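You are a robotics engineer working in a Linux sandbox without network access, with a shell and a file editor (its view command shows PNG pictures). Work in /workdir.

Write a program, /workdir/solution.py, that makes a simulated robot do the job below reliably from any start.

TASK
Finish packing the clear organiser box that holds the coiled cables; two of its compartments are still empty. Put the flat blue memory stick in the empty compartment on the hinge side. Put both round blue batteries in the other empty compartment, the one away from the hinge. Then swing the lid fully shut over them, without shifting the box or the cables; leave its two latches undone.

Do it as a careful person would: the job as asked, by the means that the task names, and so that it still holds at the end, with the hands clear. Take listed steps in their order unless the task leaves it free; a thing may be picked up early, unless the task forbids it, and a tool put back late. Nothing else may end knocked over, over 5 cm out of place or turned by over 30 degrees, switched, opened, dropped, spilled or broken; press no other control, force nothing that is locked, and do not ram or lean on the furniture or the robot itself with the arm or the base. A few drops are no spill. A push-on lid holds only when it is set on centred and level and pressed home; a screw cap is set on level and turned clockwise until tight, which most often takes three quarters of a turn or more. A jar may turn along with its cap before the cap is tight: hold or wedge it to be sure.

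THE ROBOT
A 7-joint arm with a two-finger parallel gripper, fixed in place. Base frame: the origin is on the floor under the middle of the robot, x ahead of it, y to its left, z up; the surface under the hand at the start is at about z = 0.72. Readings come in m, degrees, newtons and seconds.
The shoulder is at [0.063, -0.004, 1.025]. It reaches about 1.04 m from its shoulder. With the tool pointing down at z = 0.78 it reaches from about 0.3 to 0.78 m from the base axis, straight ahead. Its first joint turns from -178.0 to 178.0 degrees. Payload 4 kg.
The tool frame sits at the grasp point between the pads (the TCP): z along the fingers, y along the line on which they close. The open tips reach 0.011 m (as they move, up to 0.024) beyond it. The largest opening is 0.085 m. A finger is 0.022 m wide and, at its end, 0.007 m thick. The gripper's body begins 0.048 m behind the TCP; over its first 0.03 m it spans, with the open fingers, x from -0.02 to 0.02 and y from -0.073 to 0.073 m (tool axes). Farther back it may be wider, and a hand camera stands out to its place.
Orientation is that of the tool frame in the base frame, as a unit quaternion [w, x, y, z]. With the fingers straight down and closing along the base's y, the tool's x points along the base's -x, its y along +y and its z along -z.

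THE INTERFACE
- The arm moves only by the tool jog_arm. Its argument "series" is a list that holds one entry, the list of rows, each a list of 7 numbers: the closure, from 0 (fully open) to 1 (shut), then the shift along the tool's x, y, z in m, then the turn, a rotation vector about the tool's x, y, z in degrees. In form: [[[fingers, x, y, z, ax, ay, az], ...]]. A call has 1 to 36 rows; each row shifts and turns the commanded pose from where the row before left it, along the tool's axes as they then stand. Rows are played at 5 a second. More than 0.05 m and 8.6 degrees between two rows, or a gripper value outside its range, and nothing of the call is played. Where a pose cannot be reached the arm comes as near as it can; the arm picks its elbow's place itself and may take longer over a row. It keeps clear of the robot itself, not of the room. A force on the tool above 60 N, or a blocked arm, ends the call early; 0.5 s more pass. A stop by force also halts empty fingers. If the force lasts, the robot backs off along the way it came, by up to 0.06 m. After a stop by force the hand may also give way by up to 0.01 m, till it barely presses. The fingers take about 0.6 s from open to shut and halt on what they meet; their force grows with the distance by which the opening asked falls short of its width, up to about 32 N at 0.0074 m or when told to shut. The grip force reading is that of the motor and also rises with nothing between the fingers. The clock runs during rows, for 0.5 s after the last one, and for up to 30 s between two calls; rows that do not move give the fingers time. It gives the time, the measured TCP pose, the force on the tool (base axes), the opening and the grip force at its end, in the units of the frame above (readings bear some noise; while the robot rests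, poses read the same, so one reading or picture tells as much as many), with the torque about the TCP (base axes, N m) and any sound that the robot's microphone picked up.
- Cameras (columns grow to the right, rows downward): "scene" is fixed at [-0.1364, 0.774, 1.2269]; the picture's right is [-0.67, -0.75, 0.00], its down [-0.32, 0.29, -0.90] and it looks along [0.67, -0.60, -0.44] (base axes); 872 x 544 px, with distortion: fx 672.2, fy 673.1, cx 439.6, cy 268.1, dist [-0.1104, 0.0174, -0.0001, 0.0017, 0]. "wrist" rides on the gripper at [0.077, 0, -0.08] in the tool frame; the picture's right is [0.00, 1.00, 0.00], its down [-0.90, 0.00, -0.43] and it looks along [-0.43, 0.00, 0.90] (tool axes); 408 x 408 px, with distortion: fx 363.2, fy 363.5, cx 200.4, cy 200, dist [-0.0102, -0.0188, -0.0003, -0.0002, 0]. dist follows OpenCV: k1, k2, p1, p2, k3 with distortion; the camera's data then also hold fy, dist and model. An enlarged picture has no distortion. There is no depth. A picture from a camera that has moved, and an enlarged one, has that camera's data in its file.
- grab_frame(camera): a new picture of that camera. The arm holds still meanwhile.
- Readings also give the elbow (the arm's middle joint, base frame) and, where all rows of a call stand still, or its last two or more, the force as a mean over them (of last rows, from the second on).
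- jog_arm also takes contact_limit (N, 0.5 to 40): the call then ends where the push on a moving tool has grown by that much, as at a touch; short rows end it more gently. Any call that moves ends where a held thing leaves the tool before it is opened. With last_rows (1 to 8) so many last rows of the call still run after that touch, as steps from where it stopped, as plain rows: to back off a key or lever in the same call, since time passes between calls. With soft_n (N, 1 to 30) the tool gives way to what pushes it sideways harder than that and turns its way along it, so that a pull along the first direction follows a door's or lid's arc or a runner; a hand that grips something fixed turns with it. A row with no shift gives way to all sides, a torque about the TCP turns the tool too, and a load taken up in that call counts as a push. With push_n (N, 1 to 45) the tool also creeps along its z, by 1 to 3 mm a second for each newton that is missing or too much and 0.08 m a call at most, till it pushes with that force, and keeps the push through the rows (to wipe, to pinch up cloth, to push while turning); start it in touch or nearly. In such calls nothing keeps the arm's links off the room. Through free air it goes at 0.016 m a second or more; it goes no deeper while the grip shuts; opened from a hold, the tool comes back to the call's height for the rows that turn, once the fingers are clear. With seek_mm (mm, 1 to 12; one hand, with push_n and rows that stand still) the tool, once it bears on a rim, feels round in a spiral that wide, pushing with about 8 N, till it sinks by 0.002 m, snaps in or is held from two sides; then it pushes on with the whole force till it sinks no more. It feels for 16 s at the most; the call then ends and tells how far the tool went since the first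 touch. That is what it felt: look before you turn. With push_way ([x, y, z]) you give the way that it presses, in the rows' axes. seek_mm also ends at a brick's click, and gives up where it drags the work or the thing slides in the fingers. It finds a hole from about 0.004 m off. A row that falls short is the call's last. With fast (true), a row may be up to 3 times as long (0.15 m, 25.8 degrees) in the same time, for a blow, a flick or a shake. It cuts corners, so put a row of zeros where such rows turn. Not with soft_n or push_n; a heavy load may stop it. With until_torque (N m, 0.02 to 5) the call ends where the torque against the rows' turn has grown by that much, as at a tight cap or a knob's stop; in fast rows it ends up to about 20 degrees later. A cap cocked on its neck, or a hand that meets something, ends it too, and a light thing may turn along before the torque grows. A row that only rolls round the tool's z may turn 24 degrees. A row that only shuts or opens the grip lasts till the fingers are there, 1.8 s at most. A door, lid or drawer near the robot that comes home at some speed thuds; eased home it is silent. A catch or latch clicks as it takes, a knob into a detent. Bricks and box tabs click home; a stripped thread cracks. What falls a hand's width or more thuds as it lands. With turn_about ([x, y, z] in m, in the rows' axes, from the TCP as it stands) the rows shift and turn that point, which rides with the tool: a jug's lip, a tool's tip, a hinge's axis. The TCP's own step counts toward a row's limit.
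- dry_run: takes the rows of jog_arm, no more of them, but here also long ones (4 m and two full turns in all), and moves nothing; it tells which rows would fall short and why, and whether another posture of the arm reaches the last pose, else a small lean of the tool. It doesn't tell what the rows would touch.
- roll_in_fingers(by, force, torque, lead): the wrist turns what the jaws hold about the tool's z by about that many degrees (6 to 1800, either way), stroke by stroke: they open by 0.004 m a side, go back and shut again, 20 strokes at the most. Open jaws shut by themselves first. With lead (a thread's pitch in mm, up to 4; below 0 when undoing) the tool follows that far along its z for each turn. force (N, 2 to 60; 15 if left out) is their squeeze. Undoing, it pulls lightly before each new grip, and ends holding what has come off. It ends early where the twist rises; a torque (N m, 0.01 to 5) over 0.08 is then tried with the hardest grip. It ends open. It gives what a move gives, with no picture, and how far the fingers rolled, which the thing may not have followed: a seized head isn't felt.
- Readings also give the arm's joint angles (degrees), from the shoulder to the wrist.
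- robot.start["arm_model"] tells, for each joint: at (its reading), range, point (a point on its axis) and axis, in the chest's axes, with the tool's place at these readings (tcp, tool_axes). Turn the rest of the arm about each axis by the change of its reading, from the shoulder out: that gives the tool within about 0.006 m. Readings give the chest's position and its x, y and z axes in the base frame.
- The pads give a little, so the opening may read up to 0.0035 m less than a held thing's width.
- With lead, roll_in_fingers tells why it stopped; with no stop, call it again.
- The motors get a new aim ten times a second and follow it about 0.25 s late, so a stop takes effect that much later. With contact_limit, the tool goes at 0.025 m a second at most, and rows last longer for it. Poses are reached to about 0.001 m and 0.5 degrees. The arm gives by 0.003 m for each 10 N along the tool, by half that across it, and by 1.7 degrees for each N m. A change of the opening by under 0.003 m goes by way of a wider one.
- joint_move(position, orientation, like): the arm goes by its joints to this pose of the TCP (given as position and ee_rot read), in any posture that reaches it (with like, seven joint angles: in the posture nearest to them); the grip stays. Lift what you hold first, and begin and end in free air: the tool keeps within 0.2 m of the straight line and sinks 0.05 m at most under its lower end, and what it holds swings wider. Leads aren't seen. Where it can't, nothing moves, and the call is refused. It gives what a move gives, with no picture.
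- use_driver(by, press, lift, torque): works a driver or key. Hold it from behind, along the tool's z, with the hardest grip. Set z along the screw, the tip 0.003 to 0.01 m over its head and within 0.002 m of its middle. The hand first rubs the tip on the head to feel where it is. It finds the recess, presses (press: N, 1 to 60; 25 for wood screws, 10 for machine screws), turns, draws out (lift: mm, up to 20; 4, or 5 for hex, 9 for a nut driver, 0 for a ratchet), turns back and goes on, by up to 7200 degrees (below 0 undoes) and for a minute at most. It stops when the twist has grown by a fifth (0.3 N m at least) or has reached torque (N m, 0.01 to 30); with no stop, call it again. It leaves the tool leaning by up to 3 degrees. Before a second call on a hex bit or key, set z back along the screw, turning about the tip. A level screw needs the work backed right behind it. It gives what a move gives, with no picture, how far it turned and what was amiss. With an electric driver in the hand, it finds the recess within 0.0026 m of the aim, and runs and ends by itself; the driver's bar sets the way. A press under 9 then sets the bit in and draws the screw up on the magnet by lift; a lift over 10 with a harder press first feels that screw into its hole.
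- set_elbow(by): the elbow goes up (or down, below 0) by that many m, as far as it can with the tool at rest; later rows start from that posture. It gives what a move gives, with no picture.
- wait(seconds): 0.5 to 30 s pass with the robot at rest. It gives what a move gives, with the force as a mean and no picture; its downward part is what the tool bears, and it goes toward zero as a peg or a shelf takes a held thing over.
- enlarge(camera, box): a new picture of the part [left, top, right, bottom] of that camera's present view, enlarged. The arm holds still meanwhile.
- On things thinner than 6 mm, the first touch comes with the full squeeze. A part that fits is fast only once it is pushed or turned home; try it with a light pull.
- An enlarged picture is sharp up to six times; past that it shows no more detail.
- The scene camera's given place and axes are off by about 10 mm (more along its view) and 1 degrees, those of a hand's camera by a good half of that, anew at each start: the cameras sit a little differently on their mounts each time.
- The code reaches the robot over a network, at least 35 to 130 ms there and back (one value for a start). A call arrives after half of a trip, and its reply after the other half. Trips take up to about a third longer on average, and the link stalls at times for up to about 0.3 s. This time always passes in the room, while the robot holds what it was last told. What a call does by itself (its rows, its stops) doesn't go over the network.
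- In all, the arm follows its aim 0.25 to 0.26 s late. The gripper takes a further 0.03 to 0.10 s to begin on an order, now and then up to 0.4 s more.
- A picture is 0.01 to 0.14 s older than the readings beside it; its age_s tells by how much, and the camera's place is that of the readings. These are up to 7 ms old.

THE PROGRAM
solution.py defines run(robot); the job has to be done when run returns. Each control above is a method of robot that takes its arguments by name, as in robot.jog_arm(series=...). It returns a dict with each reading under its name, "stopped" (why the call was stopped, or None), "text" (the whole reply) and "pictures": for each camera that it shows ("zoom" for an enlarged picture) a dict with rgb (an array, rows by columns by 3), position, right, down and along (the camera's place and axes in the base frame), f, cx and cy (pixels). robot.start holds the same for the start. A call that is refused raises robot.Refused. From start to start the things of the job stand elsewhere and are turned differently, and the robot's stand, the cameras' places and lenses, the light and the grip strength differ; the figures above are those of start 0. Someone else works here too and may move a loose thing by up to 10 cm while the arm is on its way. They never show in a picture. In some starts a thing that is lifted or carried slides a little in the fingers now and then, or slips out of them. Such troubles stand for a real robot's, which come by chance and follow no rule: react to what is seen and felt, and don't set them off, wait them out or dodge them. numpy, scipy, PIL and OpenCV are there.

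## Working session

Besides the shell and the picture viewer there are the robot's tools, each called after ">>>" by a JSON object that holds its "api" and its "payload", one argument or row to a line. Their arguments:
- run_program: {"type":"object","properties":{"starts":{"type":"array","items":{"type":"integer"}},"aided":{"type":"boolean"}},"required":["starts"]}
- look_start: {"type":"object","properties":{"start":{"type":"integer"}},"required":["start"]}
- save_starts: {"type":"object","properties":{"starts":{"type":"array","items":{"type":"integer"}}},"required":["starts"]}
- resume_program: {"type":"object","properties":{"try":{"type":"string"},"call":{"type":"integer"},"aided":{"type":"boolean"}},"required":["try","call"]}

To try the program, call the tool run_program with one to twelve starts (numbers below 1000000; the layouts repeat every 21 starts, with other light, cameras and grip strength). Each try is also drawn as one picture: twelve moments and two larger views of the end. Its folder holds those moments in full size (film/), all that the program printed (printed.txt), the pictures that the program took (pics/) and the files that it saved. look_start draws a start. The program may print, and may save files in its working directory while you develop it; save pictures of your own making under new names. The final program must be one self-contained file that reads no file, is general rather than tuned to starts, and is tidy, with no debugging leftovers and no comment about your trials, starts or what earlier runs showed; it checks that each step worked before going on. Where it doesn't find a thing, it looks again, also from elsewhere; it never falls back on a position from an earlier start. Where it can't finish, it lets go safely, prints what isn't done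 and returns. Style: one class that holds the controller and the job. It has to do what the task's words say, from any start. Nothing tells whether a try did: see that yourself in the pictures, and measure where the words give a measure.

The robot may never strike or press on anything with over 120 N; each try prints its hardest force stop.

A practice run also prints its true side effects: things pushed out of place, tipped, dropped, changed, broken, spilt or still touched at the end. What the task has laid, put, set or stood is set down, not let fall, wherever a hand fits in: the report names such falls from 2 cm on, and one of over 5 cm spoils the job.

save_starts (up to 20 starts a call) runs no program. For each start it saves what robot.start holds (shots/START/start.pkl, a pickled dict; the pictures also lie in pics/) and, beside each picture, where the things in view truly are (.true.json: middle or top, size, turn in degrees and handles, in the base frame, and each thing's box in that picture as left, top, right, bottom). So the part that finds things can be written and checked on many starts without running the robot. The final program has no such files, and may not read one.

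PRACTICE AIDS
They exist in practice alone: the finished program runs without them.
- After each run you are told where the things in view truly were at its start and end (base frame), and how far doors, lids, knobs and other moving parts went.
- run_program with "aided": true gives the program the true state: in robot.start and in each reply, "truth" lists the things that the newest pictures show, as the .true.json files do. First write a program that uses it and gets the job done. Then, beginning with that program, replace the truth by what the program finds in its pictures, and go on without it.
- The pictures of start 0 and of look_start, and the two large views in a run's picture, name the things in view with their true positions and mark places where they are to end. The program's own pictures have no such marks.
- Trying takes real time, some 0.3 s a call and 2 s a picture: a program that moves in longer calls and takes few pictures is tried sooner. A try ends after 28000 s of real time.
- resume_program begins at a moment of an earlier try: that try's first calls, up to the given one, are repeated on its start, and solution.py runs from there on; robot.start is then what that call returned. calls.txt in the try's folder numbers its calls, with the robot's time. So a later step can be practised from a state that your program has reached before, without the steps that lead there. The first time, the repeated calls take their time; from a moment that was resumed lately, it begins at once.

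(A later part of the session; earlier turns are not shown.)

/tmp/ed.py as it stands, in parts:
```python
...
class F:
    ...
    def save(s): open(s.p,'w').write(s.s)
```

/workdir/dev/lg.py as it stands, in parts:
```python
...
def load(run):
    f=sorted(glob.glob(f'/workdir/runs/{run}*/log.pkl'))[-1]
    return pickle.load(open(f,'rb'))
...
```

```bash
cd /workdir && sed -n 900,1290p solution.py
```

```text
            trials = states[:, None] + moves * scale
            cost = rate(trials.reshape(-1, 6))[0].reshape(len(states), -1)
            states = trials[np.arange(len(states)), cost.argmin(1)]
            states = states[cost.min(1) < cost.min() * 3 + 10]
        cost, tools = rate(states)
        return float(cost.min()), tools[np.argmin(cost)]

    def plan_grasps(self, thing, clutter):
        """Ways to pick a thing up, best first: the tool's pose, the opening, and the pose of the release."""
        shape, frame, spare = thing.shape, thing.pose, thing.pose[2, 3] - self.table - thing.shape.height / 2
        rolls, rises = (0,) if shape.kind == "stick" else (0, -12, 12), (0, 0.004)
        if spare < 0.005:
            frame, rises = pose(frame[:3, 3] - (0, 0, max(spare - FLOOR_Z, 0)), bearing(frame[:3, 0])), (0,)
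        leans, tips = (0, -6, 6, -12, 12, -22, 22, -30, 30), pose((0, 0, -self.tip(shape.width)))
        options = []
        for yaw, lean, along in itertools.product((0, 180), leans, (-0.014, -0.007, 0, 0.007, 0.014)):
            picks = []
            for roll, play, rise in itertools.product(rolls, (0.013, 0.008), rises):
                tool = pose((along, 0, 0), roll=roll) @ hand_pose(yaw=yaw, lean=lean) @ tips
                lowest = apply(tool, self.hand(shape.width))[:, 2].min() + shape.height / 2 - rise
                tool = frame @ tool @ pose((0, 0, lowest / -tool[2, 2]))
                points = apply(tool, self.hand(shape.width + play))
                cost = self.crowding(points) + clutter(points) + self.strain(tool) + self.strain(raised(tool, 0.04))
                cost += (lean / 40) ** 2 + (roll / 18) ** 2 + (along / 0.016) ** 2
                cost += (0.013 - play) / 0.016 + rise / 0.004
                cost += 15 * sum(angle_between(tool, other) < 15 for other in self.failures_near(thing))
                if not any(self.collides(apply(tool, self.hand(shape.width + play * share))) for share in (1, 0.5, 0)):
                    picks.append((float(cost), tool, shape.width + play))
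            options += sorted(picks, key=lambda pick: pick[0])[:1]
        plans = []
        for cost, tool, opening in sorted(options, key=lambda option: option[0])[:64]:
            if len(plans) >= 12 and cost > min(plan[0] for plan in plans):
                break
            more, release = self.plan_release(self.gripped(tool, Thing(shape, frame)), tool)
            plans.append((cost + more, tool, opening, release))
        return [plan[1:] for plan in sorted(plans, key=lambda plan: plan[0])]

    def failures_near(self, thing):
        return [grasp for grasp in self.failed_grasps if np.linalg.norm((grasp - thing.pose)[:2, 3]) < 0.025]

    def choose_grasp(self, thing, clutter):
        """The best grasp and opening that the arm can carry through, or None if the thing is hemmed in."""
        if len(self.failures_near(thing)) < 3:
            for grasp, opening, release in self.plan_grasps(thing, clutter):
                held = self.gripped(grasp, thing)
                lifted, hover = self.hovering(grasp, held), self.hovering(release, held)
                way = self.has_headroom(grasp, opening) and self.route(lifted, hover, held)
                if way and self.reachable([*self.flight(grasp), lifted, *way[::2], hover, release]):
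                    return grasp, opening
        return None

    def plan_drag(self, thing, clutter):
        """Where the fingertips begin and end, on top of a thing, to slide or roll it to where it can be gripped."""
        shape, middle, yaw = thing.shape, thing.pose[:3, 3], bearing(thing.pose[:3, 0])
        rolls = shape.kind == "battery"
        grasp = hand_pose(middle + (0, 0, self.tip(shape.width) - shape.height / 2), yaw)
        fingers, body = apply(grasp, self.hand(shape.width + 0.013)), self.body(thing)
        options = []
        for way, length in itertools.product((-90, 90) if rolls else range(0, 360, 45), (0.006, 0.01, 0.018, 0.026)):
            ahead = pose(yaw=yaw + way)[:3, 0]
            passing = body + np.linspace(0, length, 8)[1:, None, None] * ahead
            cost = self.crowding(fingers + length * ahead) + clutter(fingers + length * ahead) + clutter(passing).mean()
            cost += 100 * self.collides(passing, -0.0015) + length / 0.05
            for turn, lean, lead in itertools.product((0, 180), (0, -15, 15), (-0.008, 0, 0.004, 0.008)):
                if rolls and length + lead > 0.011:    # it would roll out from under the fingertips
                    continue
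                top = middle + lead * ahead + (0, 0, shape.height / 2)
                start = hand_pose(top, yaw + way + turn, lean) @ pose((0, 0, -self.tip(0)))
                stroke = np.array([start, shifted(start, length * ahead * (1 + rolls))])
                tips = apply(stroke, self.hand(0.005))
                more = (self.crowding(tips) + self.strain(stroke)).max() + 100 * self.collides(tips)
                options.append((cost + more + abs(lean) / 5 + abs(lead) / 0.01, stroke))
        for cost, stroke in sorted(options, key=lambda option: option[0])[:10]:
            if (cost < 100 and all(self.has_headroom(end, 0.005) for end in stroke)
                    and self.reachable([*self.flight(stroke[0]), stroke[1]])):
                return stroke
        raise Trouble(f"the {shape.kind} lies where the hand cannot take it")

    @staticmethod
    def gripped(tool, thing):
        """A thing as it sits in the hand when the fingers have shut on it."""
        local = np.linalg.inv(tool) @ thing.pose
        along = local[:3, 0] * (1, 0, 1) / np.hypot(local[0, 0], local[2, 0])
        across = np.array([0, np.sign(local[1, 1]), 0])
        local[:3, :3], local[1, 3] = np.column_stack([along, across, np.cross(along, across)]), 0
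        return Thing(thing.shape, local)

    def laden(self, held):
        """Points on the hand and on the thing that it holds, in the tool's frame."""
        return np.vstack([self.body(held), self.hand(held.shape.width)])

    def hovering(self, tool, held):
        """The pose over this one at which the hand and what it holds clear the rim."""
        return raised(tool, max(self.table + RIM_Z + 0.015 - apply(tool, self.laden(held))[:, 2].min(), 0.02))

    def route(self, start, goal, held):
        """A low way for the hand with a thing in it, round the lid and beside the cables, or None."""
        points = self.laden(held)
        height = max(start[2, 3], goal[2, 3])
        ring = [apply(self.box, np.array([x, y, height - self.table])) for x in (-0.2, self.column, 0.2)
                for y in (-0.16, -0.03, 0.05, 0.19) if x != self.column or abs(y) > 0.1]
        way = goal[:3, 3] - start[:3, 3]
        early = start[:3, 3] + way * min(0.1 / max(np.linalg.norm(way), 1e-6), 0.5)

        def leg(first, last):
            poses = self.sweep(first, last, 0.02, 6.0)
            walls, cables, lid = self.gaps(apply(poses, points))
            x, y, z = apply(np.linalg.inv(self.box), (poses @ held.pose)[:, :3, 3]).T
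            astray = ((np.abs(x) < RIM_X) & (np.abs(y) < RIM_Y)
                      & ((np.abs(x - self.column) > CELL_X + 0.003) | (np.abs(y - ROWS[held.shape.kind]) > CELL_Y)))
            risk = shortfall(np.minimum(walls, cables), 0.008, 0.003) + shortfall(lid, 0.012, 0.003)
            risk += self.strain(poses) / 3
            return risk.max() + 0.02 * len(poses) + 0.3 * astray.sum() + 8 * max(z.max() - 0.07, 0), list(poses)

        def stops(frame, places):
            return [shifted(frame, place - frame[:3, 3]) for place in places]

        firsts = stops(start, [start[:3, 3], early, *ring]) + [self.cruising(start)]
        lasts = stops(goal, [goal[:3, 3], *ring]) + [self.cruising(goal)]
        outs = [leg(start, stop) for stop in firsts]
        ins = [leg(stop, goal) for stop in lasts]
        far = np.linalg.norm(way) > 0.2
        best = (np.inf, None)
        for i, j in sorted(np.ndindex(len(outs), len(ins)), key=lambda at: outs[at[0]][0] + ins[at[1]][0]):
            cost = outs[i][0] + ins[j][0] + 0.5 * (far and i == 0)
            if cost < best[0]:
                more, middle = leg(firsts[i], lasts[j])
                best = min(best, (cost + more, outs[i][1] + middle + ins[j][1]), key=lambda option: option[0])
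        return None if self.collides(apply(np.array(best[1]), points), 0) else best[1]

    # ------------------------------------------------------------------ picking and placing

    def outline_near(self, pic, thing, scale):
        """The outline of all the blue in and round the place where a thing is expected."""
        pixel = np.linalg.norm(thing.pose[:3, 3] - self.camera(pic)[0]) / pic["f"]
        blobs = self.blobs(self.blue(pic) & self.region(pic, self.body(thing, scale)), pixel)
        return cv2.convexHull(np.vstack(blobs))[:, 0] if blobs else None

    def still_there(self, thing):
        """Tells whether a thing under the hand lies where it was found, as far as the camera can see it."""
        pic = self.picture()
        if self.behind_lid(pic, self.body(thing)):
            return True
        outline = self.outline_near(pic, thing, (1.4, 1.7, 1.2))
        if outline is None:
            return False
        seen, misfit = self.fit_thing([(pic, outline)], thing, (0.01, 0.01, 0.001, 10, 1, 0))
        shift = np.abs(apply(np.linalg.inv(thing.pose), seen.pose[:3, 3]))
        return misfit < 0.002 and shift[0] < 0.006 and shift[1] < 0.003 and angle_between(seen.pose, thing.pose) < 8

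    def approach(self, goal):
        """Takes the empty hand to just over the goal; tells whether it got there without touching anything."""
        return self.fly(self.ascent(goal)[0]) and not self.lower(raised(goal, 0.03), 0.008, 5.0)

    def drag(self, start, end):
        """Sets the fingertips on top of a thing and draws it along."""
        self.failed_grasps.clear()
        self.grip(0.005)
        if self.approach(start):
            self.settle(raised(start, 0.03))
            touched = self.lower(raised(start, 0.005), 0.003, 2.0) or self.lower(raised(start, -0.004), 0.001, 2.0)
            if touched and self.tool[2, 3] < start[2, 3] + 0.008:
                self.follow([shifted(self.tool, (end - start)[:3, 3])], 0.002, push_n=2.0)

    def pick(self, thing, grasp, opening):
        """Picks a thing up; tells whether it is held."""
        shape = thing.shape
        self.failed_grasps.append(grasp)
        self.grip(opening)
        if not self.approach(grasp) or not self.still_there(thing):
            return False
        self.settle(raised(grasp, 0.03))
        if not self.lower(raised(grasp, 0.005), 0.003):
            self.lower(raised(grasp, -0.003), 0.001)
        if self.tool[2, 3] > grasp[2, 3] + 0.004:
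            return False
        self.follow([raised(self.tool, 0.0007)])
        self.grip(0)
        if not shape.width - 0.0045 < self.reading["grip_width"] < shape.width + 0.002:
            self.grip(opening)
            return False
        self.failed_grasps.pop()
        self.held = self.gripped(self.tool, thing)
        if self.source is None or not self.in_box(thing.pose[:3, 3]):
            self.source = self.tool
        self.spots = [spot for spot in self.spots if self.gap_to(thing, spot) > 0.005]
        self.follow([self.hovering(self.tool, self.held)], 0.008)
        return self.holding()

    def holding(self):
        """Tells whether a thing is in the fingers; if it has slipped out, notes where."""
        if self.held and self.reading["grip_width"] < self.held.shape.width / 2:
            self.spots.append(np.array([*self.tool[:2, 3], self.table + 0.007]))
            self.held = None
            self.grip(0.012)
        return self.held is not None

    def follow_slide(self, pic):
        """Corrects the held thing's pose from where its blue part begins and ends in a picture."""
        thing, ends = Thing(self.held.shape, self.tool @ self.held.pose), np.array([[0, 0], [1, -1]])
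        outline = self.outline_near(pic, thing, (1.6, 0.006 / thing.shape.width, 1.5))
        if outline is None:
            return
        errors = self.outline_errors(pic, outline, thing, ends)
        if abs(errors.sum()) > 0.005:                  # one end lies in shadow or in front of another blue thing
            ends = ends[:, [np.argmin(np.abs(errors))]]
        if np.abs(self.outline_errors(pic, outline, thing, ends)).max() > 0.0017:
            thing, _ = self.fit_thing([(pic, outline)], thing, (0.004, 0, 0.006, 0, 8, 0), ends)
            self.held = Thing(thing.shape, np.linalg.inv(self.tool) @ thing.pose)

    def carry(self, goal):
        """Brings the held thing over a pose; tells whether it is still held."""
        way = self.route(self.tool, self.hovering(goal, self.held), self.held)
        if way is None:
            raise Trouble("there is no free way for the hand")
        if not self.follow(way, 0.025, 7.0, rest=1) and self.holding():
            raise Trouble("the arm was stopped on its way: " + self.reading["stopped"])
        return self.holding()

    def release(self, touched):
        """Opens just far enough to free the thing, and draws the fingers out."""
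        if touched:
            self.follow([raised(self.tool, 0.002)])
        width, self.held = self.held.shape.width, None
        self.grip(width + 0.004)
        self.follow([raised(self.tool, 0.03)], 0.004)

    def place(self):
        """Carries the held thing to its compartment and lays it there, or else puts it back for a new grip."""
        for _ in range(3):
            if not self.carry(self.plan_release(self.held, self.tool)[1]):
                return
            pic = self.picture()
            if not self.box_in_place(pic):
                break
            self.follow_slide(pic)
            _, goal = self.plan_release(self.held, self.tool)
            hover = self.hovering(goal, self.held)
            if self.collides(apply(np.array([hover, goal]), self.laden(self.held)), 0):
                break
            if angle_between(hover, self.tool) > 20:
                continue
            self.follow([hover], 0.008, 4.0, rest=1)
            self.settle(hover)
            lowest = apply(goal, self.laden(self.held))[:, 2].min() - self.table - FLOOR_Z
            play = max(0.0018 - lowest, 0)             # fingers that open on the box's floor would drag it along
            touched = self.lower(raised(goal, 0.006)) or self.lower(raised(goal, play), 0.001)
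            if not self.holding():
                return
            if self.tool[2, 3] < goal[2, 3] + 0.008:
                return self.release(touched)
            self.follow([hover], 0.005)
        self.put_back()

    def put_back(self):
        """Sets the held thing down on the table."""
        if self.holding() and self.carry(self.source):
            touched = self.lower(raised(self.source, 0.001))
            self.spots.append(np.array([*self.tool[:2, 3], self.table + 0.007]))
            self.release(touched)

    def pack(self, kind):
        """Makes one attempt to get a further thing of this kind into its compartment."""
        thing, wide = self.seek(kind)
        if len(self.stowed(kind, [*self.packed[kind], thing])) > len(self.packed[kind]):
            self.packed[kind].append(thing)
            return
        clutter = self.clutter(wide, thing)
        plan = self.choose_grasp(thing, clutter)
        if plan is None:
            self.drag(*self.plan_drag(thing, clutter))
        elif self.pick(thing, *plan):
            self.place()
        elif not self.in_box(thing.pose[:3, 3]):
            self.withdraw()
            return
        self.withdraw()
        self.take_stock()

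    def withdraw(self):
        self.follow([raised(self.tool, 0.03)], 0.01)
        self.follow(self.ascent(self.tool), 0.025)

    # ------------------------------------------------------------------ the lid

    def lid_path(self, side, tilt, lean, gap):
        """Poses that bring the lid down with its free edge between the fingers.

        The edge rests on the lower finger, which lies as flat as the arm allows and keeps drawing back
        from the hinge, so that it does not wedge the box away.
        """
        ahead, slant = 14, np.radians(lean)
        angles = np.r_[np.arange(self.lid - ahead, 20, -3.0), np.arange(18, 2.9, -1.5)]
        depths = np.interp(angles, (3, 18, 55), (0.003, 0.017, min(0.031, 0.036 * np.cos(slant))))
        edges = apply(self.lid_frame(pose(), angles), np.array([[0, -LID_LENGTH, 0]]))[:, 0]
        frames = self.box @ pose(edges, roll=np.minimum(90 - ahead - angles, tilt))
        tool = hand_pose((0, gap / 2, 0.011 * abs(np.sin(slant))), side, lean) @ pose((0, 0, -self.tip(gap)))
        tool[0, 3] = 0.03 * tool[0, 2]
        return frames @ pose(depths[:, None] * (0, 0, -1)) @ tool

    def look_at_lid(self):
        """Tells whether the lid still stands up, and notes its angle."""
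        self.grip(1)
        pics = []
        for x in (0.06, -0.06):
            self.look_down(apply(self.box, np.array([x, -0.03, 0])), 0.45)
            pics.append(self.picture())
        score, angle = self.find_lid(pics, self.box)
        if score > 0.33:
            self.lid = angle
        return score > 0.33

    def swing_lid(self):
        """Takes the lid's free edge between the open fingers and eases it down onto the box."""
        gap, options = 0.046, []
        for side, tilt, lean in itertools.product((0, 180), (60, 50, 40, 30, 20), (0, -16, 16, -32, 32)):
            path = self.lid_path(side, tilt, lean, gap)
            options.append((self.strain(path).max() + (60 - tilt) / 10 + (lean / 40) ** 2, path))
        for _, path in sorted(options, key=lambda option: option[0]):
            above = shifted(path[0], -0.055 * self.lid_frame(self.box, self.lid)[:3, 1])
            away = shifted(path[-1], self.box[:3, :3] @ (0, -0.014, 0))
            if self.reachable([*self.flight(above), *path[::2], away]):
                break
        else:
            raise Trouble("the arm cannot follow the lid")
        self.grip(gap)
        if not self.fly(above):
            return
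        self.settle(above)
        if self.follow([path[0]], 0.004, contact_limit=3.0):
            self.follow(path[:-8])
            self.follow(path[-8:], 0.002)
            self.follow([away], 0.0015)
            self.follow([shifted(away, self.box[:3, :3] @ (0, -0.015, 0.01))], 0.01)
        self.withdraw()

    def press_lid(self):
        """Presses lightly on the front of the lid; tells whether it lies on the rim."""
        options = self.box @ hand_pose((0, -0.045, RIM_Z + LID_THICKNESS + self.tip(0) + 0.001), np.arange(0, 360, 90))
        self.grip(0)
        if not self.visit(raised(options[np.argsort(self.strain(options))], 0.04)):
            return False
        shut = min(options, key=lambda option: angle_between(option, self.tool))
        touched = self.lower(raised(shut, 0.006), 0.003) or self.lower(raised(shut, -0.005), 0.0004, 2.0)
        height = self.tool[2, 3] - shut[2, 3]
        self.follow([raised(self.tool, 0.01)], 0.002)
        self.withdraw()
        return touched and abs(height) < 0.0035

    def shut_lid(self):
        self.look_at_lid()
        for _ in range(3):
            self.swing_lid()
            if not self.look_at_lid() and self.press_lid():
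                return
        raise Trouble("the lid is not fully shut")

    # ------------------------------------------------------------------ the job

    def missing(self):
        """The kinds of the things that are not packed yet, in the task's order."""
        return [kind for kind, count in WANTED.items() for _ in range(count - len(self.packed[kind]))]

    def let_go(self):
        """Sets down whatever is held and takes the hand clear."""
        try:
            self.put_back()
        except (Trouble, self.robot.Refused):
            if self.holding():
                self.release(self.lower(raised(self.tool, self.table - self.tool[2, 3])))
        self.withdraw()

    def run(self):
        try:
            self.find_box()
            for _ in range(ATTEMPTS):
                if self.missing():
                    self.pack(self.missing()[0])
            if self.missing():
                raise Trouble("too many attempts failed")
            self.shut_lid()
            print("The stick and both batteries are packed and the lid is shut.")
        except (Trouble, self.robot.Refused) as trouble:
            undone = [f"packing a {kind}" for kind in self.missing()] + ["shutting the lid"]
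            print(f"Stopped: {trouble}. Not done: {', '.join(undone)}.")
            self.let_go()


def run(robot):
    Packer(robot).run()
```

```bash
cd /workdir && for d in runs/034_* runs/035_*; do echo "$d calls=$(wc -l < $d/calls.txt) last=$(tail -1 $d/calls.txt) pics=$(ls $d/pics/*.png | wc -l) | $(cat $d/printed.txt | tr '\n' ' ')"; done; ls runs/034_start217/pics | grep png | tr '\n' ' '
```

```text
runs/034_start210 calls=199 last=199 320.0 s jog_arm pics=49 | The stick and both batteries are packed and the lid is shut. 
runs/034_start211 calls=220 last=220 345.9 s jog_arm pics=58 | The stick and both batteries are packed and the lid is shut. 
runs/034_start212 calls=208 last=208 337.4 s jog_arm pics=52 | The stick and both batteries are packed and the lid is shut. 
runs/034_start213 calls=231 last=231 391.2 s jog_arm pics=59 | The stick and both batteries are packed and the lid is shut. 
runs/034_start214 calls=204 last=204 351.1 s jog_arm pics=48 | The stick and both batteries are packed and the lid is shut. 
runs/034_start215 calls=200 last=200 318.9 s jog_arm pics=52 | The stick and both batteries are packed and the lid is shut. 
runs/034_start216 calls=222 last=222 337.9 s jog_arm pics=58 | The stick and both batteries are packed and the lid is shut. 
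runs/034_start217 calls=248 last=248 388.7 s jog_arm pics=63 | The stick and both batteries are packed and the lid is shut. 
runs/034_start218 calls=226 last=226 351.1 s jog_arm pics=55 | The stick and both batteries are packed and the lid is shut. 
runs/034_start219 calls=222 last=222 346.9 s jog_arm pics=57 | The stick and both batteries are packed and the lid is shut. 
runs/034_start220 calls=206 last=206 330.1 s jog_arm pics=52 | The stick and both batteries are packed and the lid is shut. 
runs/035_start221 calls=207 last=207 353.1 s jog_arm pics=48 | The stick and both batteries are packed and the lid is shut. 
runs/035_start222 calls=214 last=214 337.0 s jog_arm pics=57 | The stick and both batteries are packed and the lid is shut. 
runs/035_start223 calls=205 last=205 333.6 s jog_arm pics=53 | The stick and both batteries are packed and the lid is shut. 
runs/035_start224 calls=179 last=179 319.3 s jog_arm pics=46 | The stick and both batteries are packed and the lid is shut. 
runs/035_start225 calls=213 last=213 349.7 s jog_arm pics=53 | The stick and both batteries are packed and the lid is shut. 
runs/035_start226 calls=226 last=226 363.7 s jog_arm pics=58 | The stick and both batteries are packed and the lid is shut. 
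runs/035_start227 calls=222 last=222 350.5 s jog_arm pics=58 | The stick and both batteries are packed and the lid is shut. 
runs/035_start228 calls=211 last=211 337.9 s jog_arm pics=53 | The stick and both batteries are packed and the lid is shut. 
runs/035_start229 calls=224 last=224 380.0 s jog_arm pics=58 | The stick and both batteries are packed and the lid is shut. 
runs/035_start230 calls=210 last=210 333.8 s jog_arm pics=52 | The stick and both batteries are packed and the lid is shut. 
000_scene.png 000_wrist.png 002_scene.png 006_wrist.png 010_wrist.png 014_zoom.png 017_zoom.png 021_zoom.png 025_zoom.png 028_zoom.png 032_zoom.png 037_wrist.png 038_wrist.png 039_zoom.png 041_wrist.png 042_zoom.png 047_wrist.png 048_wrist.png 050_zoom.png 052_wrist.png 053_zoom.png 061_wrist.png 084_wrist.png 085_zoom.png 087_wrist.png 088_zoom.png 092_wrist.png 093_wrist.png 094_zoom.png 096_wrist.png 097_zoom.png 105_wrist.png 117_wrist.png 133_wrist.png 134_zoom.png 136_wrist.png 137_zoom.png 142_wrist.png 143_wrist.png 144_zoom.png 146_wrist.png 147_zoom.png 155_wrist.png 167_wrist.png 184_wrist.png 185_zoom.png 188_wrist.png 189_zoom.png 193_wrist.png 194_wrist.png 195_zoom.png 198_wrist.png 199_zoom.png 206_wrist.png 220_wrist.png 237_wrist.png 238_zoom.png 240_wrist.png 241_zoom.png 246_wrist.png 249_wrist.png 269_wrist.png 272_wrist.png 
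```

```bash
cd /workdir && cat runs/034_start217/pics/061_wrist.json; echo; python3 - <<'E'
import glob,json,os,numpy as np
for d in sorted(glob.glob('runs/034_*')+glob.glob('runs/035_*')):
    s=[]
    for f in sorted(glob.glob(d+'/pics/*.png')):
        k=os.path.basename(f)[4:-4]
        j=json.load(open(f[:-4]+'.json'))
        z=j.get('position',[0,0,0])[2]
        c={'scene':'S','wrist':'W','zoom':'z'}[k]
        if c=='W' and z<0.93: c='L'
        s.append(c)
    t=''.join(s).replace('WWzWz',' [insp] ').replace('WzWz',' [stock] ')
    print(d[-3:],t)
E
```

```text
{"position": [0.3875, 0.5428, 0.8216], "right": [-0.0617, 0.9981, 0.0017], "down": [0.6743, 0.0405, 0.7374], "along": [0.7359, 0.0467, -0.6755], "f": 363.2, "cx": 200.4, "cy": 200.0, "fy": 363.5, "dist": [-0.0102, -0.0188, -0.0003, -0.0002, 0], "model": "radial", "age_s": 0.037}
210 SWSWWzzzzzz [insp] LL [stock]  [insp] LL [stock] W [insp] LL [stock] WWWW
211 SWSWWzzzzzz [insp]  [insp]  [insp] LL [stock]  [insp] LL [stock]  [insp] LL [stock] WWWW
212 SWSWzzzzzz [insp]  [insp] LL [stock]  [insp] LL [stock]  [insp] LL [stock] WWWW
213 SWSWzzzzzz [insp]  [insp] LW [insp] LL [stock]  [insp] LL [stock]  [insp] LL [stock] WWWW
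214 SWSWWzzzzzz [insp] LL [stock]  [insp] LL [stock]  [insp] LL [stock] WWWW
215 SWSWzzzzzz [insp]  [insp] LL [stock]  [insp] LL [stock]  [insp] LL [stock] WWWW
216 SWSWWzzzzzz [insp]  [insp]  [insp] LL [stock]  [insp] LL [stock]  [insp] LL [stock] WWWW
217 SWSWWzzzzzz [insp]  [insp] L [stock]  [insp] LL [stock]  [insp] LL [stock]  [insp] LL [stock] WWWW
218 SWSWWzzzzzz [insp] LW [insp] LL [stock]  [insp] LL [stock]  [insp] LL [stock] WWWW
219 SWSWzzzzzz [insp]  [insp]  [insp] LL [stock]  [insp] LL [stock]  [insp] LL [stock] WWWW
220 SWSWzzzzzz [insp]  [insp] LL [stock]  [insp] LL [stock]  [insp] LL [stock] WWWW
221 SWSWWzzzzzz [insp] LL [stock]  [insp] LL [stock]  [insp] LL [stock] WWWW
222 SWSWzzzzzz [insp]  [insp]  [insp] LL [stock]  [insp] LL [stock]  [insp] LL [stock] WWWW
223 SWSWWzzzzzz [insp]  [insp] LL [stock]  [insp] LL [stock]  [insp] LL [stock] WWWW
224 SWSWzzzzzz [insp] L [stock]  [insp] LL [stock]  [insp] LL [stock] WWWW
225 SWSWWzzzzzz [insp]  [insp] LL [stock]  [insp] LL [stock]  [insp] LL [stock] WWWW
226 SWSWWzzzzzz [insp]  [insp]  [insp] LL [stock]  [insp] LL [stock]  [insp] LL [stock] WWWW
227 SWSWWzzzzzz [insp]  [insp]  [insp] LL [stock]  [insp] LL [stock]  [insp] LL [stock] WWWW
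228 SWSWWzzzzzz [insp]  [insp] LL [stock]  [insp] LL [stock]  [insp] LL [stock] WWWW
229 SWSWWzzzzzz [insp]  [insp]  [insp] LL [stock]  [insp] LL [stock]  [insp] LL [stock] WWWW
230 SWSWzzzzzz [insp]  [insp] LL [stock]  [insp] LL [stock]  [insp] LL [stock] WWWW
```

View /workdir/runs/035_start224/film.png

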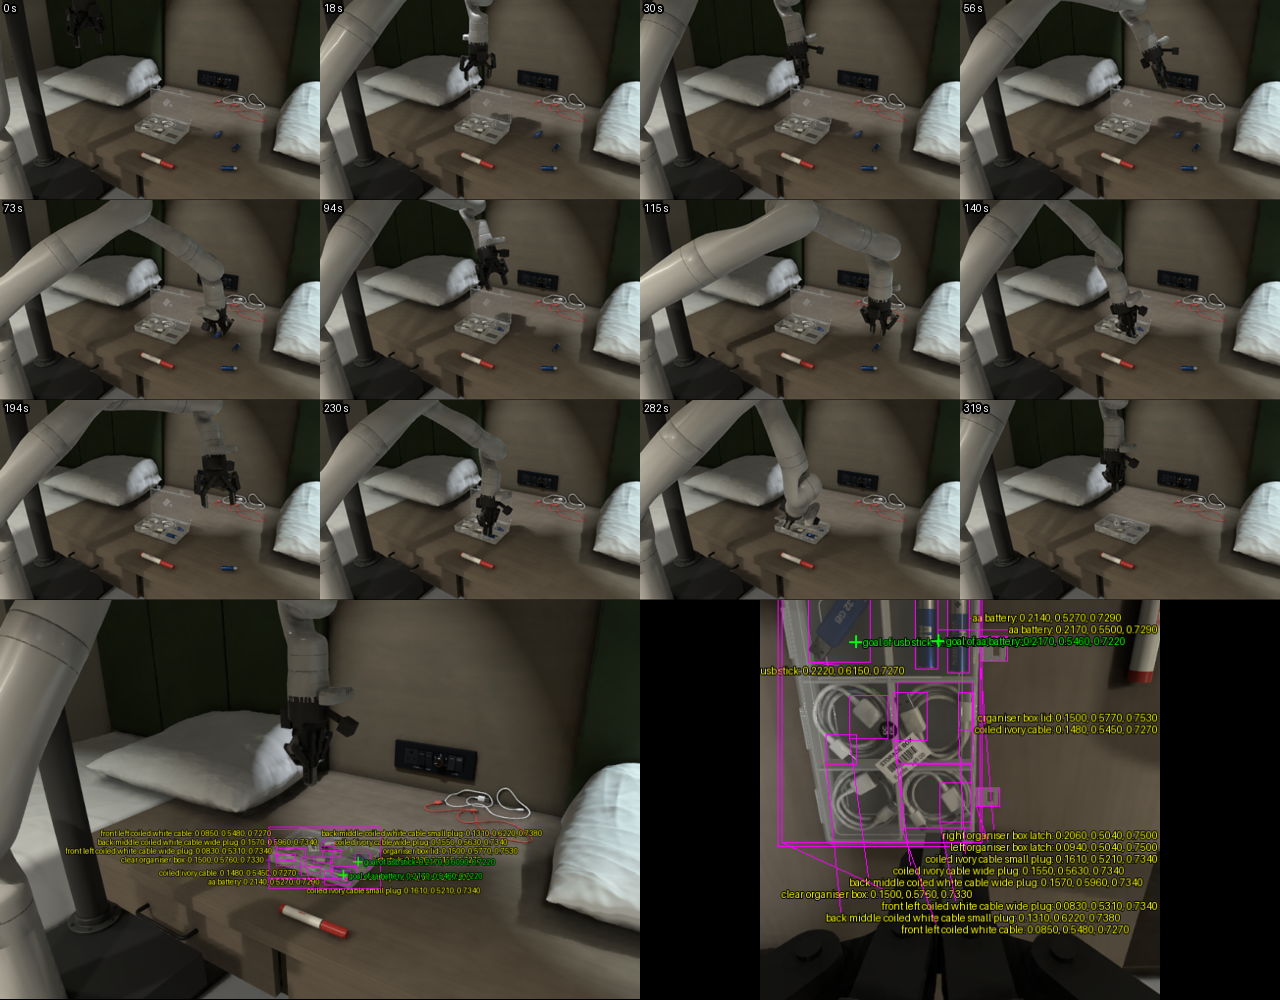

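```bash
cd /workdir && sed -n 25,75p runs/035_start224/calls.txt; ls runs/035_start224/pics | grep png | tr '\n' ' '; echo; ls runs/035_start224/film; for s in 034_start213 034_start218; do ls runs/$s/pics | grep png | head -34 | tr '\n' ' '; echo; done; sed -n 48,75p runs/034_start217/calls.txt
```

```text
25 45.0 s dry_run
26 48.0 s jog_arm
27 48.1 s grab_frame
28 48.3 s grab_frame
29 48.4 s enlarge
30 49.8 s jog_arm
31 49.9 s grab_frame
32 50.0 s enlarge
33 55.7 s dry_run
34 56.9 s jog_arm
35 62.0 s jog_arm
36 63.9 s jog_arm
37 65.8 s jog_arm
38 65.8 s grab_frame
39 67.6 s jog_arm
40 69.2 s jog_arm
41 70.8 s jog_arm
42 72.4 s jog_arm
43 73.2 s jog_arm
44 74.2 s jog_arm
45 76.0 s jog_arm
46 80.7 s jog_arm
47 81.7 s jog_arm
48 83.1 s jog_arm
49 84.7 s jog_arm
50 86.1 s jog_arm
51 86.2 s dry_run
52 89.0 s jog_arm
53 89.1 s grab_frame
54 89.2 s enlarge
55 90.6 s jog_arm
56 90.7 s grab_frame
57 90.8 s enlarge
58 93.7 s jog_arm
59 93.8 s dry_run
60 96.2 s jog_arm
61 96.3 s grab_frame
62 96.4 s grab_frame
63 96.5 s enlarge
64 97.9 s jog_arm
65 98.0 s grab_frame
66 98.1 s enlarge
67 107.7 s dry_run
68 108.8 s jog_arm
69 112.7 s jog_arm
70 114.5 s jog_arm
71 116.4 s jog_arm
72 116.5 s grab_frame
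73 118.3 s jog_arm
74 120.0 s jog_arm
75 121.5 s jog_arm
000_scene.png 000_wrist.png 002_scene.png 005_wrist.png 009_zoom.png 013_zoom.png 016_zoom.png 021_zoom.png 024_zoom.png 028_zoom.png 033_wrist.png 034_wrist.png 035_zoom.png 037_wrist.png 038_zoom.png 046_wrist.png 065_wrist.png 066_zoom.png 068_wrist.png 069_zoom.png 074_wrist.png 075_wrist.png 076_zoom.png 078_wrist.png 079_zoom.png 087_wrist.png 098_wrist.png 114_wrist.png 115_zoom.png 117_wrist.png 118_zoom.png 123_wrist.png 124_wrist.png 125_zoom.png 127_wrist.png 128_zoom.png 135_wrist.png 147_wrist.png 163_wrist.png 164_zoom.png 166_wrist.png 167_zoom.png 172_wrist.png 175_wrist.png 191_wrist.png 194_wrist.png 
00_0s.png
01_18s.png
02_30s.png
03_56s.png
04_73s.png
05_94s.png
06_115s.png
07_140s.png
08_194s.png
09_230s.png
10_282s.png
11_319s.png
000_scene.png 000_wrist.png 002_scene.png 006_wrist.png 010_zoom.png 013_zoom.png 017_zoom.png 021_zoom.png 024_zoom.png 029_zoom.png 034_wrist.png 035_wrist.png 036_zoom.png 038_wrist.png 039_zoom.png 044_wrist.png 045_wrist.png 046_zoom.png 048_wrist.png 049_zoom.png 057_wrist.png 064_wrist.png 068_wrist.png 069_wrist.png 070_zoom.png 072_wrist.png 073_zoom.png 081_wrist.png 096_wrist.png 112_wrist.png 113_zoom.png 116_wrist.png 117_zoom.png 121_wrist.png 
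000_scene.png 000_wrist.png 002_scene.png 007_wrist.png 011_wrist.png 015_zoom.png 018_zoom.png 022_zoom.png 026_zoom.png 029_zoom.png 033_zoom.png 038_wrist.png 039_wrist.png 040_zoom.png 043_wrist.png 044_zoom.png 052_wrist.png 060_wrist.png 063_wrist.png 064_wrist.png 065_zoom.png 067_wrist.png 068_zoom.png 076_wrist.png 091_wrist.png 107_wrist.png 108_zoom.png 110_wrist.png 112_zoom.png 116_wrist.png 117_wrist.png 118_zoom.png 120_wrist.png 121_zoom.png 
48 75.5 s jog_arm
49 77.3 s jog_arm
50 77.4 s grab_frame
51 78.4 s jog_arm
52 79.4 s jog_arm
53 81.0 s jog_arm
54 82.3 s jog_arm
55 83.8 s jog_arm
56 85.5 s jog_arm
57 86.2 s jog_arm
58 87.6 s jog_arm
59 89.3 s jog_arm
60 97.5 s jog_arm
61 101.2 s jog_arm
62 102.7 s jog_arm
63 104.0 s jog_arm
64 105.6 s jog_arm
65 106.9 s jog_arm
66 107.0 s dry_run
67 109.8 s jog_arm
68 109.8 s grab_frame
69 109.8 s enlarge
70 111.2 s jog_arm
71 111.3 s grab_frame
72 111.3 s enlarge
73 112.4 s jog_arm
74 112.4 s dry_run
75 113.8 s jog_arm
```

```bash
cd /workdir && python3 - <<'E'
from PIL import Image
rows=[('034_start213',['044_wrist','046_zoom','057_wrist','064_wrist']),('034_start218',['038_wrist','040_zoom','052_wrist','060_wrist'])]
im=Image.new('RGB',(4*320,2*320))
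for r,(d,fs) in enumerate(rows):
    for c,f in enumerate(fs):
        im.paste(Image.open(f'runs/{d}/pics/{f}.png').convert('RGB').resize((320,320)),(c*320,r*320))
im.save('/tmp/relook.png')
E
cat > solution.py <<'E'
def run(robot):
    print(robot.start["text"])
E
```

```text
(no output)
```

View /tmp/relook.png

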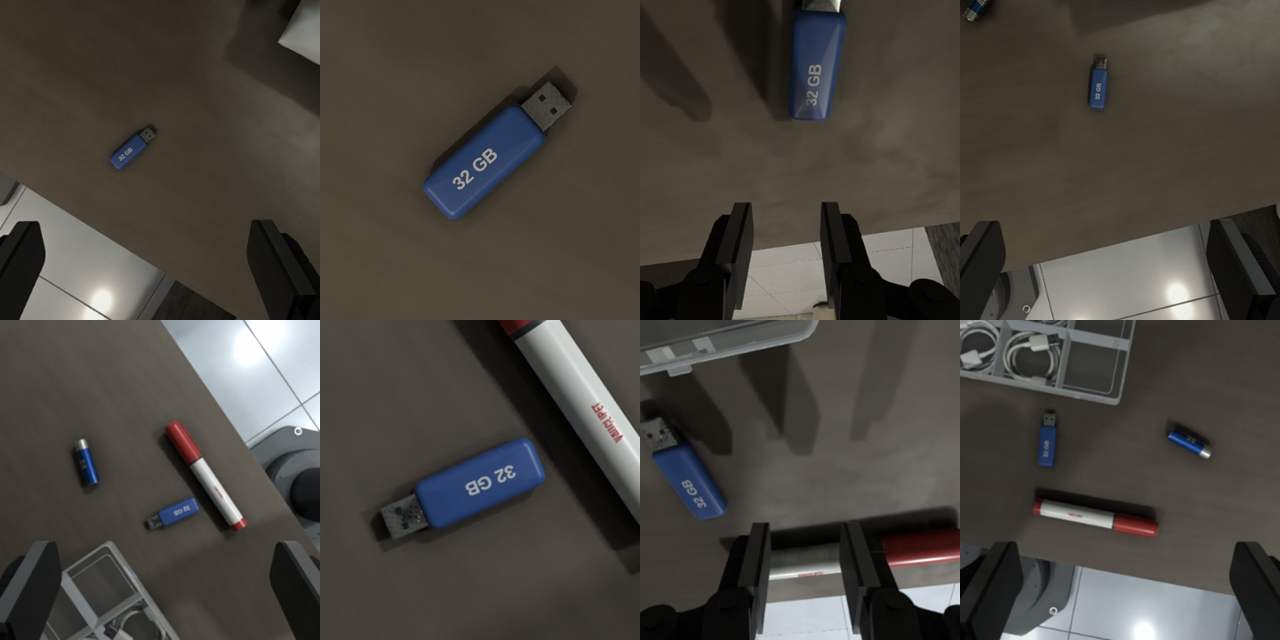

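>>> {"api": "resume_program", "payload": {
  "try": "035_start224",
  "call": 46
}}

```text
start 224: the program ran to its end; ended at 80 s after 0 calls; force stops 0; side effects: none; picture: runs/036_start224/film.png
truly, at the start (base frame, m): usb stick middle [0.367, 0.674, 0.724], turned 83.0 degrees; organiser box back right compartment top [0.217, 0.608, 0.722], turned 0.0 degrees; aa battery middle [0.458, 0.613, 0.727], turned -96.0 degrees; organiser box front right compartment top [0.217, 0.546, 0.722], turned 0.0 degrees; aa battery middle [0.474, 0.481, 0.727], turned -151.0 degrees; organiser box lid middle [0.15, 0.647, 0.813], turned to 88.0 degrees (shut 0.0, open 200.0); front left coiled white cable wide plug middle [0.082, 0.53, 0.734], turned 121.0 degrees; front left coiled white cable small plug middle [0.065, 0.563, 0.734], turned 118.0 degrees; front left coiled white cable middle [0.085, 0.547, 0.727]; coiled ivory cable small plug middle [0.16, 0.521, 0.734], turned -92.0 degrees; back left coiled white cable small plug middle [0.07, 0.591, 0.733], turned -137.0 degrees; coiled ivory cable middle [0.148, 0.544, 0.727]
truly, at the end (base frame, m): usb stick middle [0.215, 0.61, 0.727], turned 128.0 degrees; organiser box back right compartment top [0.217, 0.608, 0.722], turned 0.0 degrees; aa battery middle [0.458, 0.613, 0.727], turned -96.0 degrees; organiser box front right compartment top [0.217, 0.546, 0.722], turned 0.0 degrees; aa battery middle [0.474, 0.481, 0.727], turned -151.0 degrees; organiser box lid middle [0.15, 0.647, 0.813], turned to 88.0 degrees (shut 0.0, open 200.0); back middle coiled white cable wide plug middle [0.157, 0.596, 0.735], turned 133.0 degrees; back middle coiled white cable middle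 [0.152, 0.611, 0.727]; coiled ivory cable wide plug middle [0.155, 0.563, 0.734], turned -69.0 degrees; clear organiser box middle [0.15, 0.575, 0.733], turned 0.0 degrees; back middle coiled white cable small plug middle [0.131, 0.621, 0.738], turned 130.0 degrees; coiled ivory cable middle [0.148, 0.544, 0.727]; coiled ivory cable small plug middle [0.16, 0.521, 0.734], turned -92.0 degrees; back left coiled white cable wide plug middle [0.1, 0.605, 0.734], turned -150.0 degrees; back left coiled white cable middle [0.081, 0.61, 0.727]; front left coiled white cable middle [0.085, 0.547, 0.727]
truly, parts that move: organiser box lid turns from 0 (shut) to 200 (open) degrees: 88 at the start, 88 to 88 on the way, 88 at the end; right bench drawer slides from 0 (shut) to 360 (open) mm: 0 at the start, 0 to 0 on the way, 0 at the end
clock: 80.3
position: [0.2181, 0.6039, 0.791]
ee_rot: [-0.136, 0.894, -0.392, -0.17]
wrist_force: [-0.2, 0.0, 0.2]
ft_torque: [-0.01, -0.01, 0.01]
grip_width: 0.0
grip_force: 20.7
joint angles: [60.0, 49.9, -9.8, 87.1, -24.9, 30.1, -92.4]
elbow: [0.2232, 0.2747, 1.2977]
joints allow a turn about the tool's z of: [110.0, -340.0]
chest position: [0.0001, 0.0, 1.0248]
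chest axes: [[1.0, 0.0, 0.0], [0.0, 1.0, 0.0], [0.0, 0.0, 1.0]]
```

>>> {"api": "resume_program", "payload": {
  "try": "034_start217",
  "call": 61
}}

```text
start 217: the program ran to its end; ended at 101 s after 0 calls; force stops 0; side effects: none; picture: runs/037_start217/film.png
truly, at the start (base frame, m): usb stick middle [0.49, 0.55, 0.724], turned 3.0 degrees; organiser box back right compartment top [0.217, 0.598, 0.722], turned 0.0 degrees; aa battery middle [0.356, 0.531, 0.727], turned -27.0 degrees; organiser box front right compartment top [0.217, 0.536, 0.722], turned 0.0 degrees; aa battery middle [0.586, 0.468, 0.727], turned 51.0 degrees; organiser box lid middle [0.15, 0.637, 0.813], turned to 87.9 degrees (shut 0.0, open 200.0); marker pen middle [0.25, 0.377, 0.729], turned 0.0 degrees; coiled ivory cable small plug middle [0.161, 0.511, 0.735], turned -92.0 degrees; coiled ivory cable wide plug middle [0.156, 0.553, 0.734], turned -68.0 degrees; coiled ivory cable middle [0.147, 0.534, 0.727]
truly, at the end (base frame, m): usb stick middle [0.279, 0.605, 0.724], turned 97.0 degrees; organiser box back right compartment top [0.217, 0.598, 0.722], turned 0.0 degrees; aa battery middle [0.356, 0.531, 0.727], turned -27.0 degrees; organiser box front right compartment top [0.217, 0.536, 0.722], turned 0.0 degrees; aa battery middle [0.586, 0.468, 0.727], turned 51.0 degrees; organiser box lid middle [0.15, 0.637, 0.813], turned to 87.9 degrees (shut 0.0, open 200.0); back middle coiled white cable wide plug middle [0.157, 0.586, 0.735], turned 133.0 degrees; back middle coiled white cable middle [0.152, 0.601, 0.728]; coiled ivory cable wide plug middle [0.156, 0.553, 0.734], turned -68.0 degrees; clear organiser box middle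 [0.15, 0.565, 0.733], turned 0.0 degrees; back middle coiled white cable small plug middle [0.131, 0.611, 0.738], turned 130.0 degrees; coiled ivory cable middle [0.147, 0.534, 0.727]; coiled ivory cable small plug middle [0.161, 0.511, 0.735], turned -92.0 degrees; back left coiled white cable wide plug middle [0.101, 0.595, 0.734], turned -151.0 degrees; back left coiled white cable middle [0.081, 0.6, 0.727]; front left coiled white cable middle [0.085, 0.537, 0.727]
truly, parts that move: organiser box lid turns from 0 (shut) to 200 (open) degrees: 87.9 at the start, 87.9 to 87.9 on the way, 87.9 at the end; right bench drawer slides from 0 (shut) to 360 (open) mm: 0 at the start, 0 to 0 on the way, 0 at the end
clock: 101.1
position: [0.2198, 0.596, 0.7904]
ee_rot: [-0.125, 0.893, -0.392, -0.184]
wrist_force: [-0.3, 0.8, 0.1]
ft_torque: [0.01, -0.02, 0.02]
grip_width: 0.0001
grip_force: 24.2
joint angles: [64.1, 49.4, -0.3, 87.4, -38.8, 35.3, -81.2]
elbow: [0.2016, 0.286, 1.298]
joints allow a turn about the tool's z of: [110.0, -330.0]
chest position: [-0.0001, -0.0001, 1.0248]
chest axes: [[1.0, 0.0, 0.0], [0.0, 1.0, 0.0], [0.0, 0.0, 1.0]]
```

```bash
cd /workdir && cp dev/main.py solution.py && md5sum solution.py
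```

```text
eb3094df985b7cd09b11ddf01acaacd9  solution.py
```

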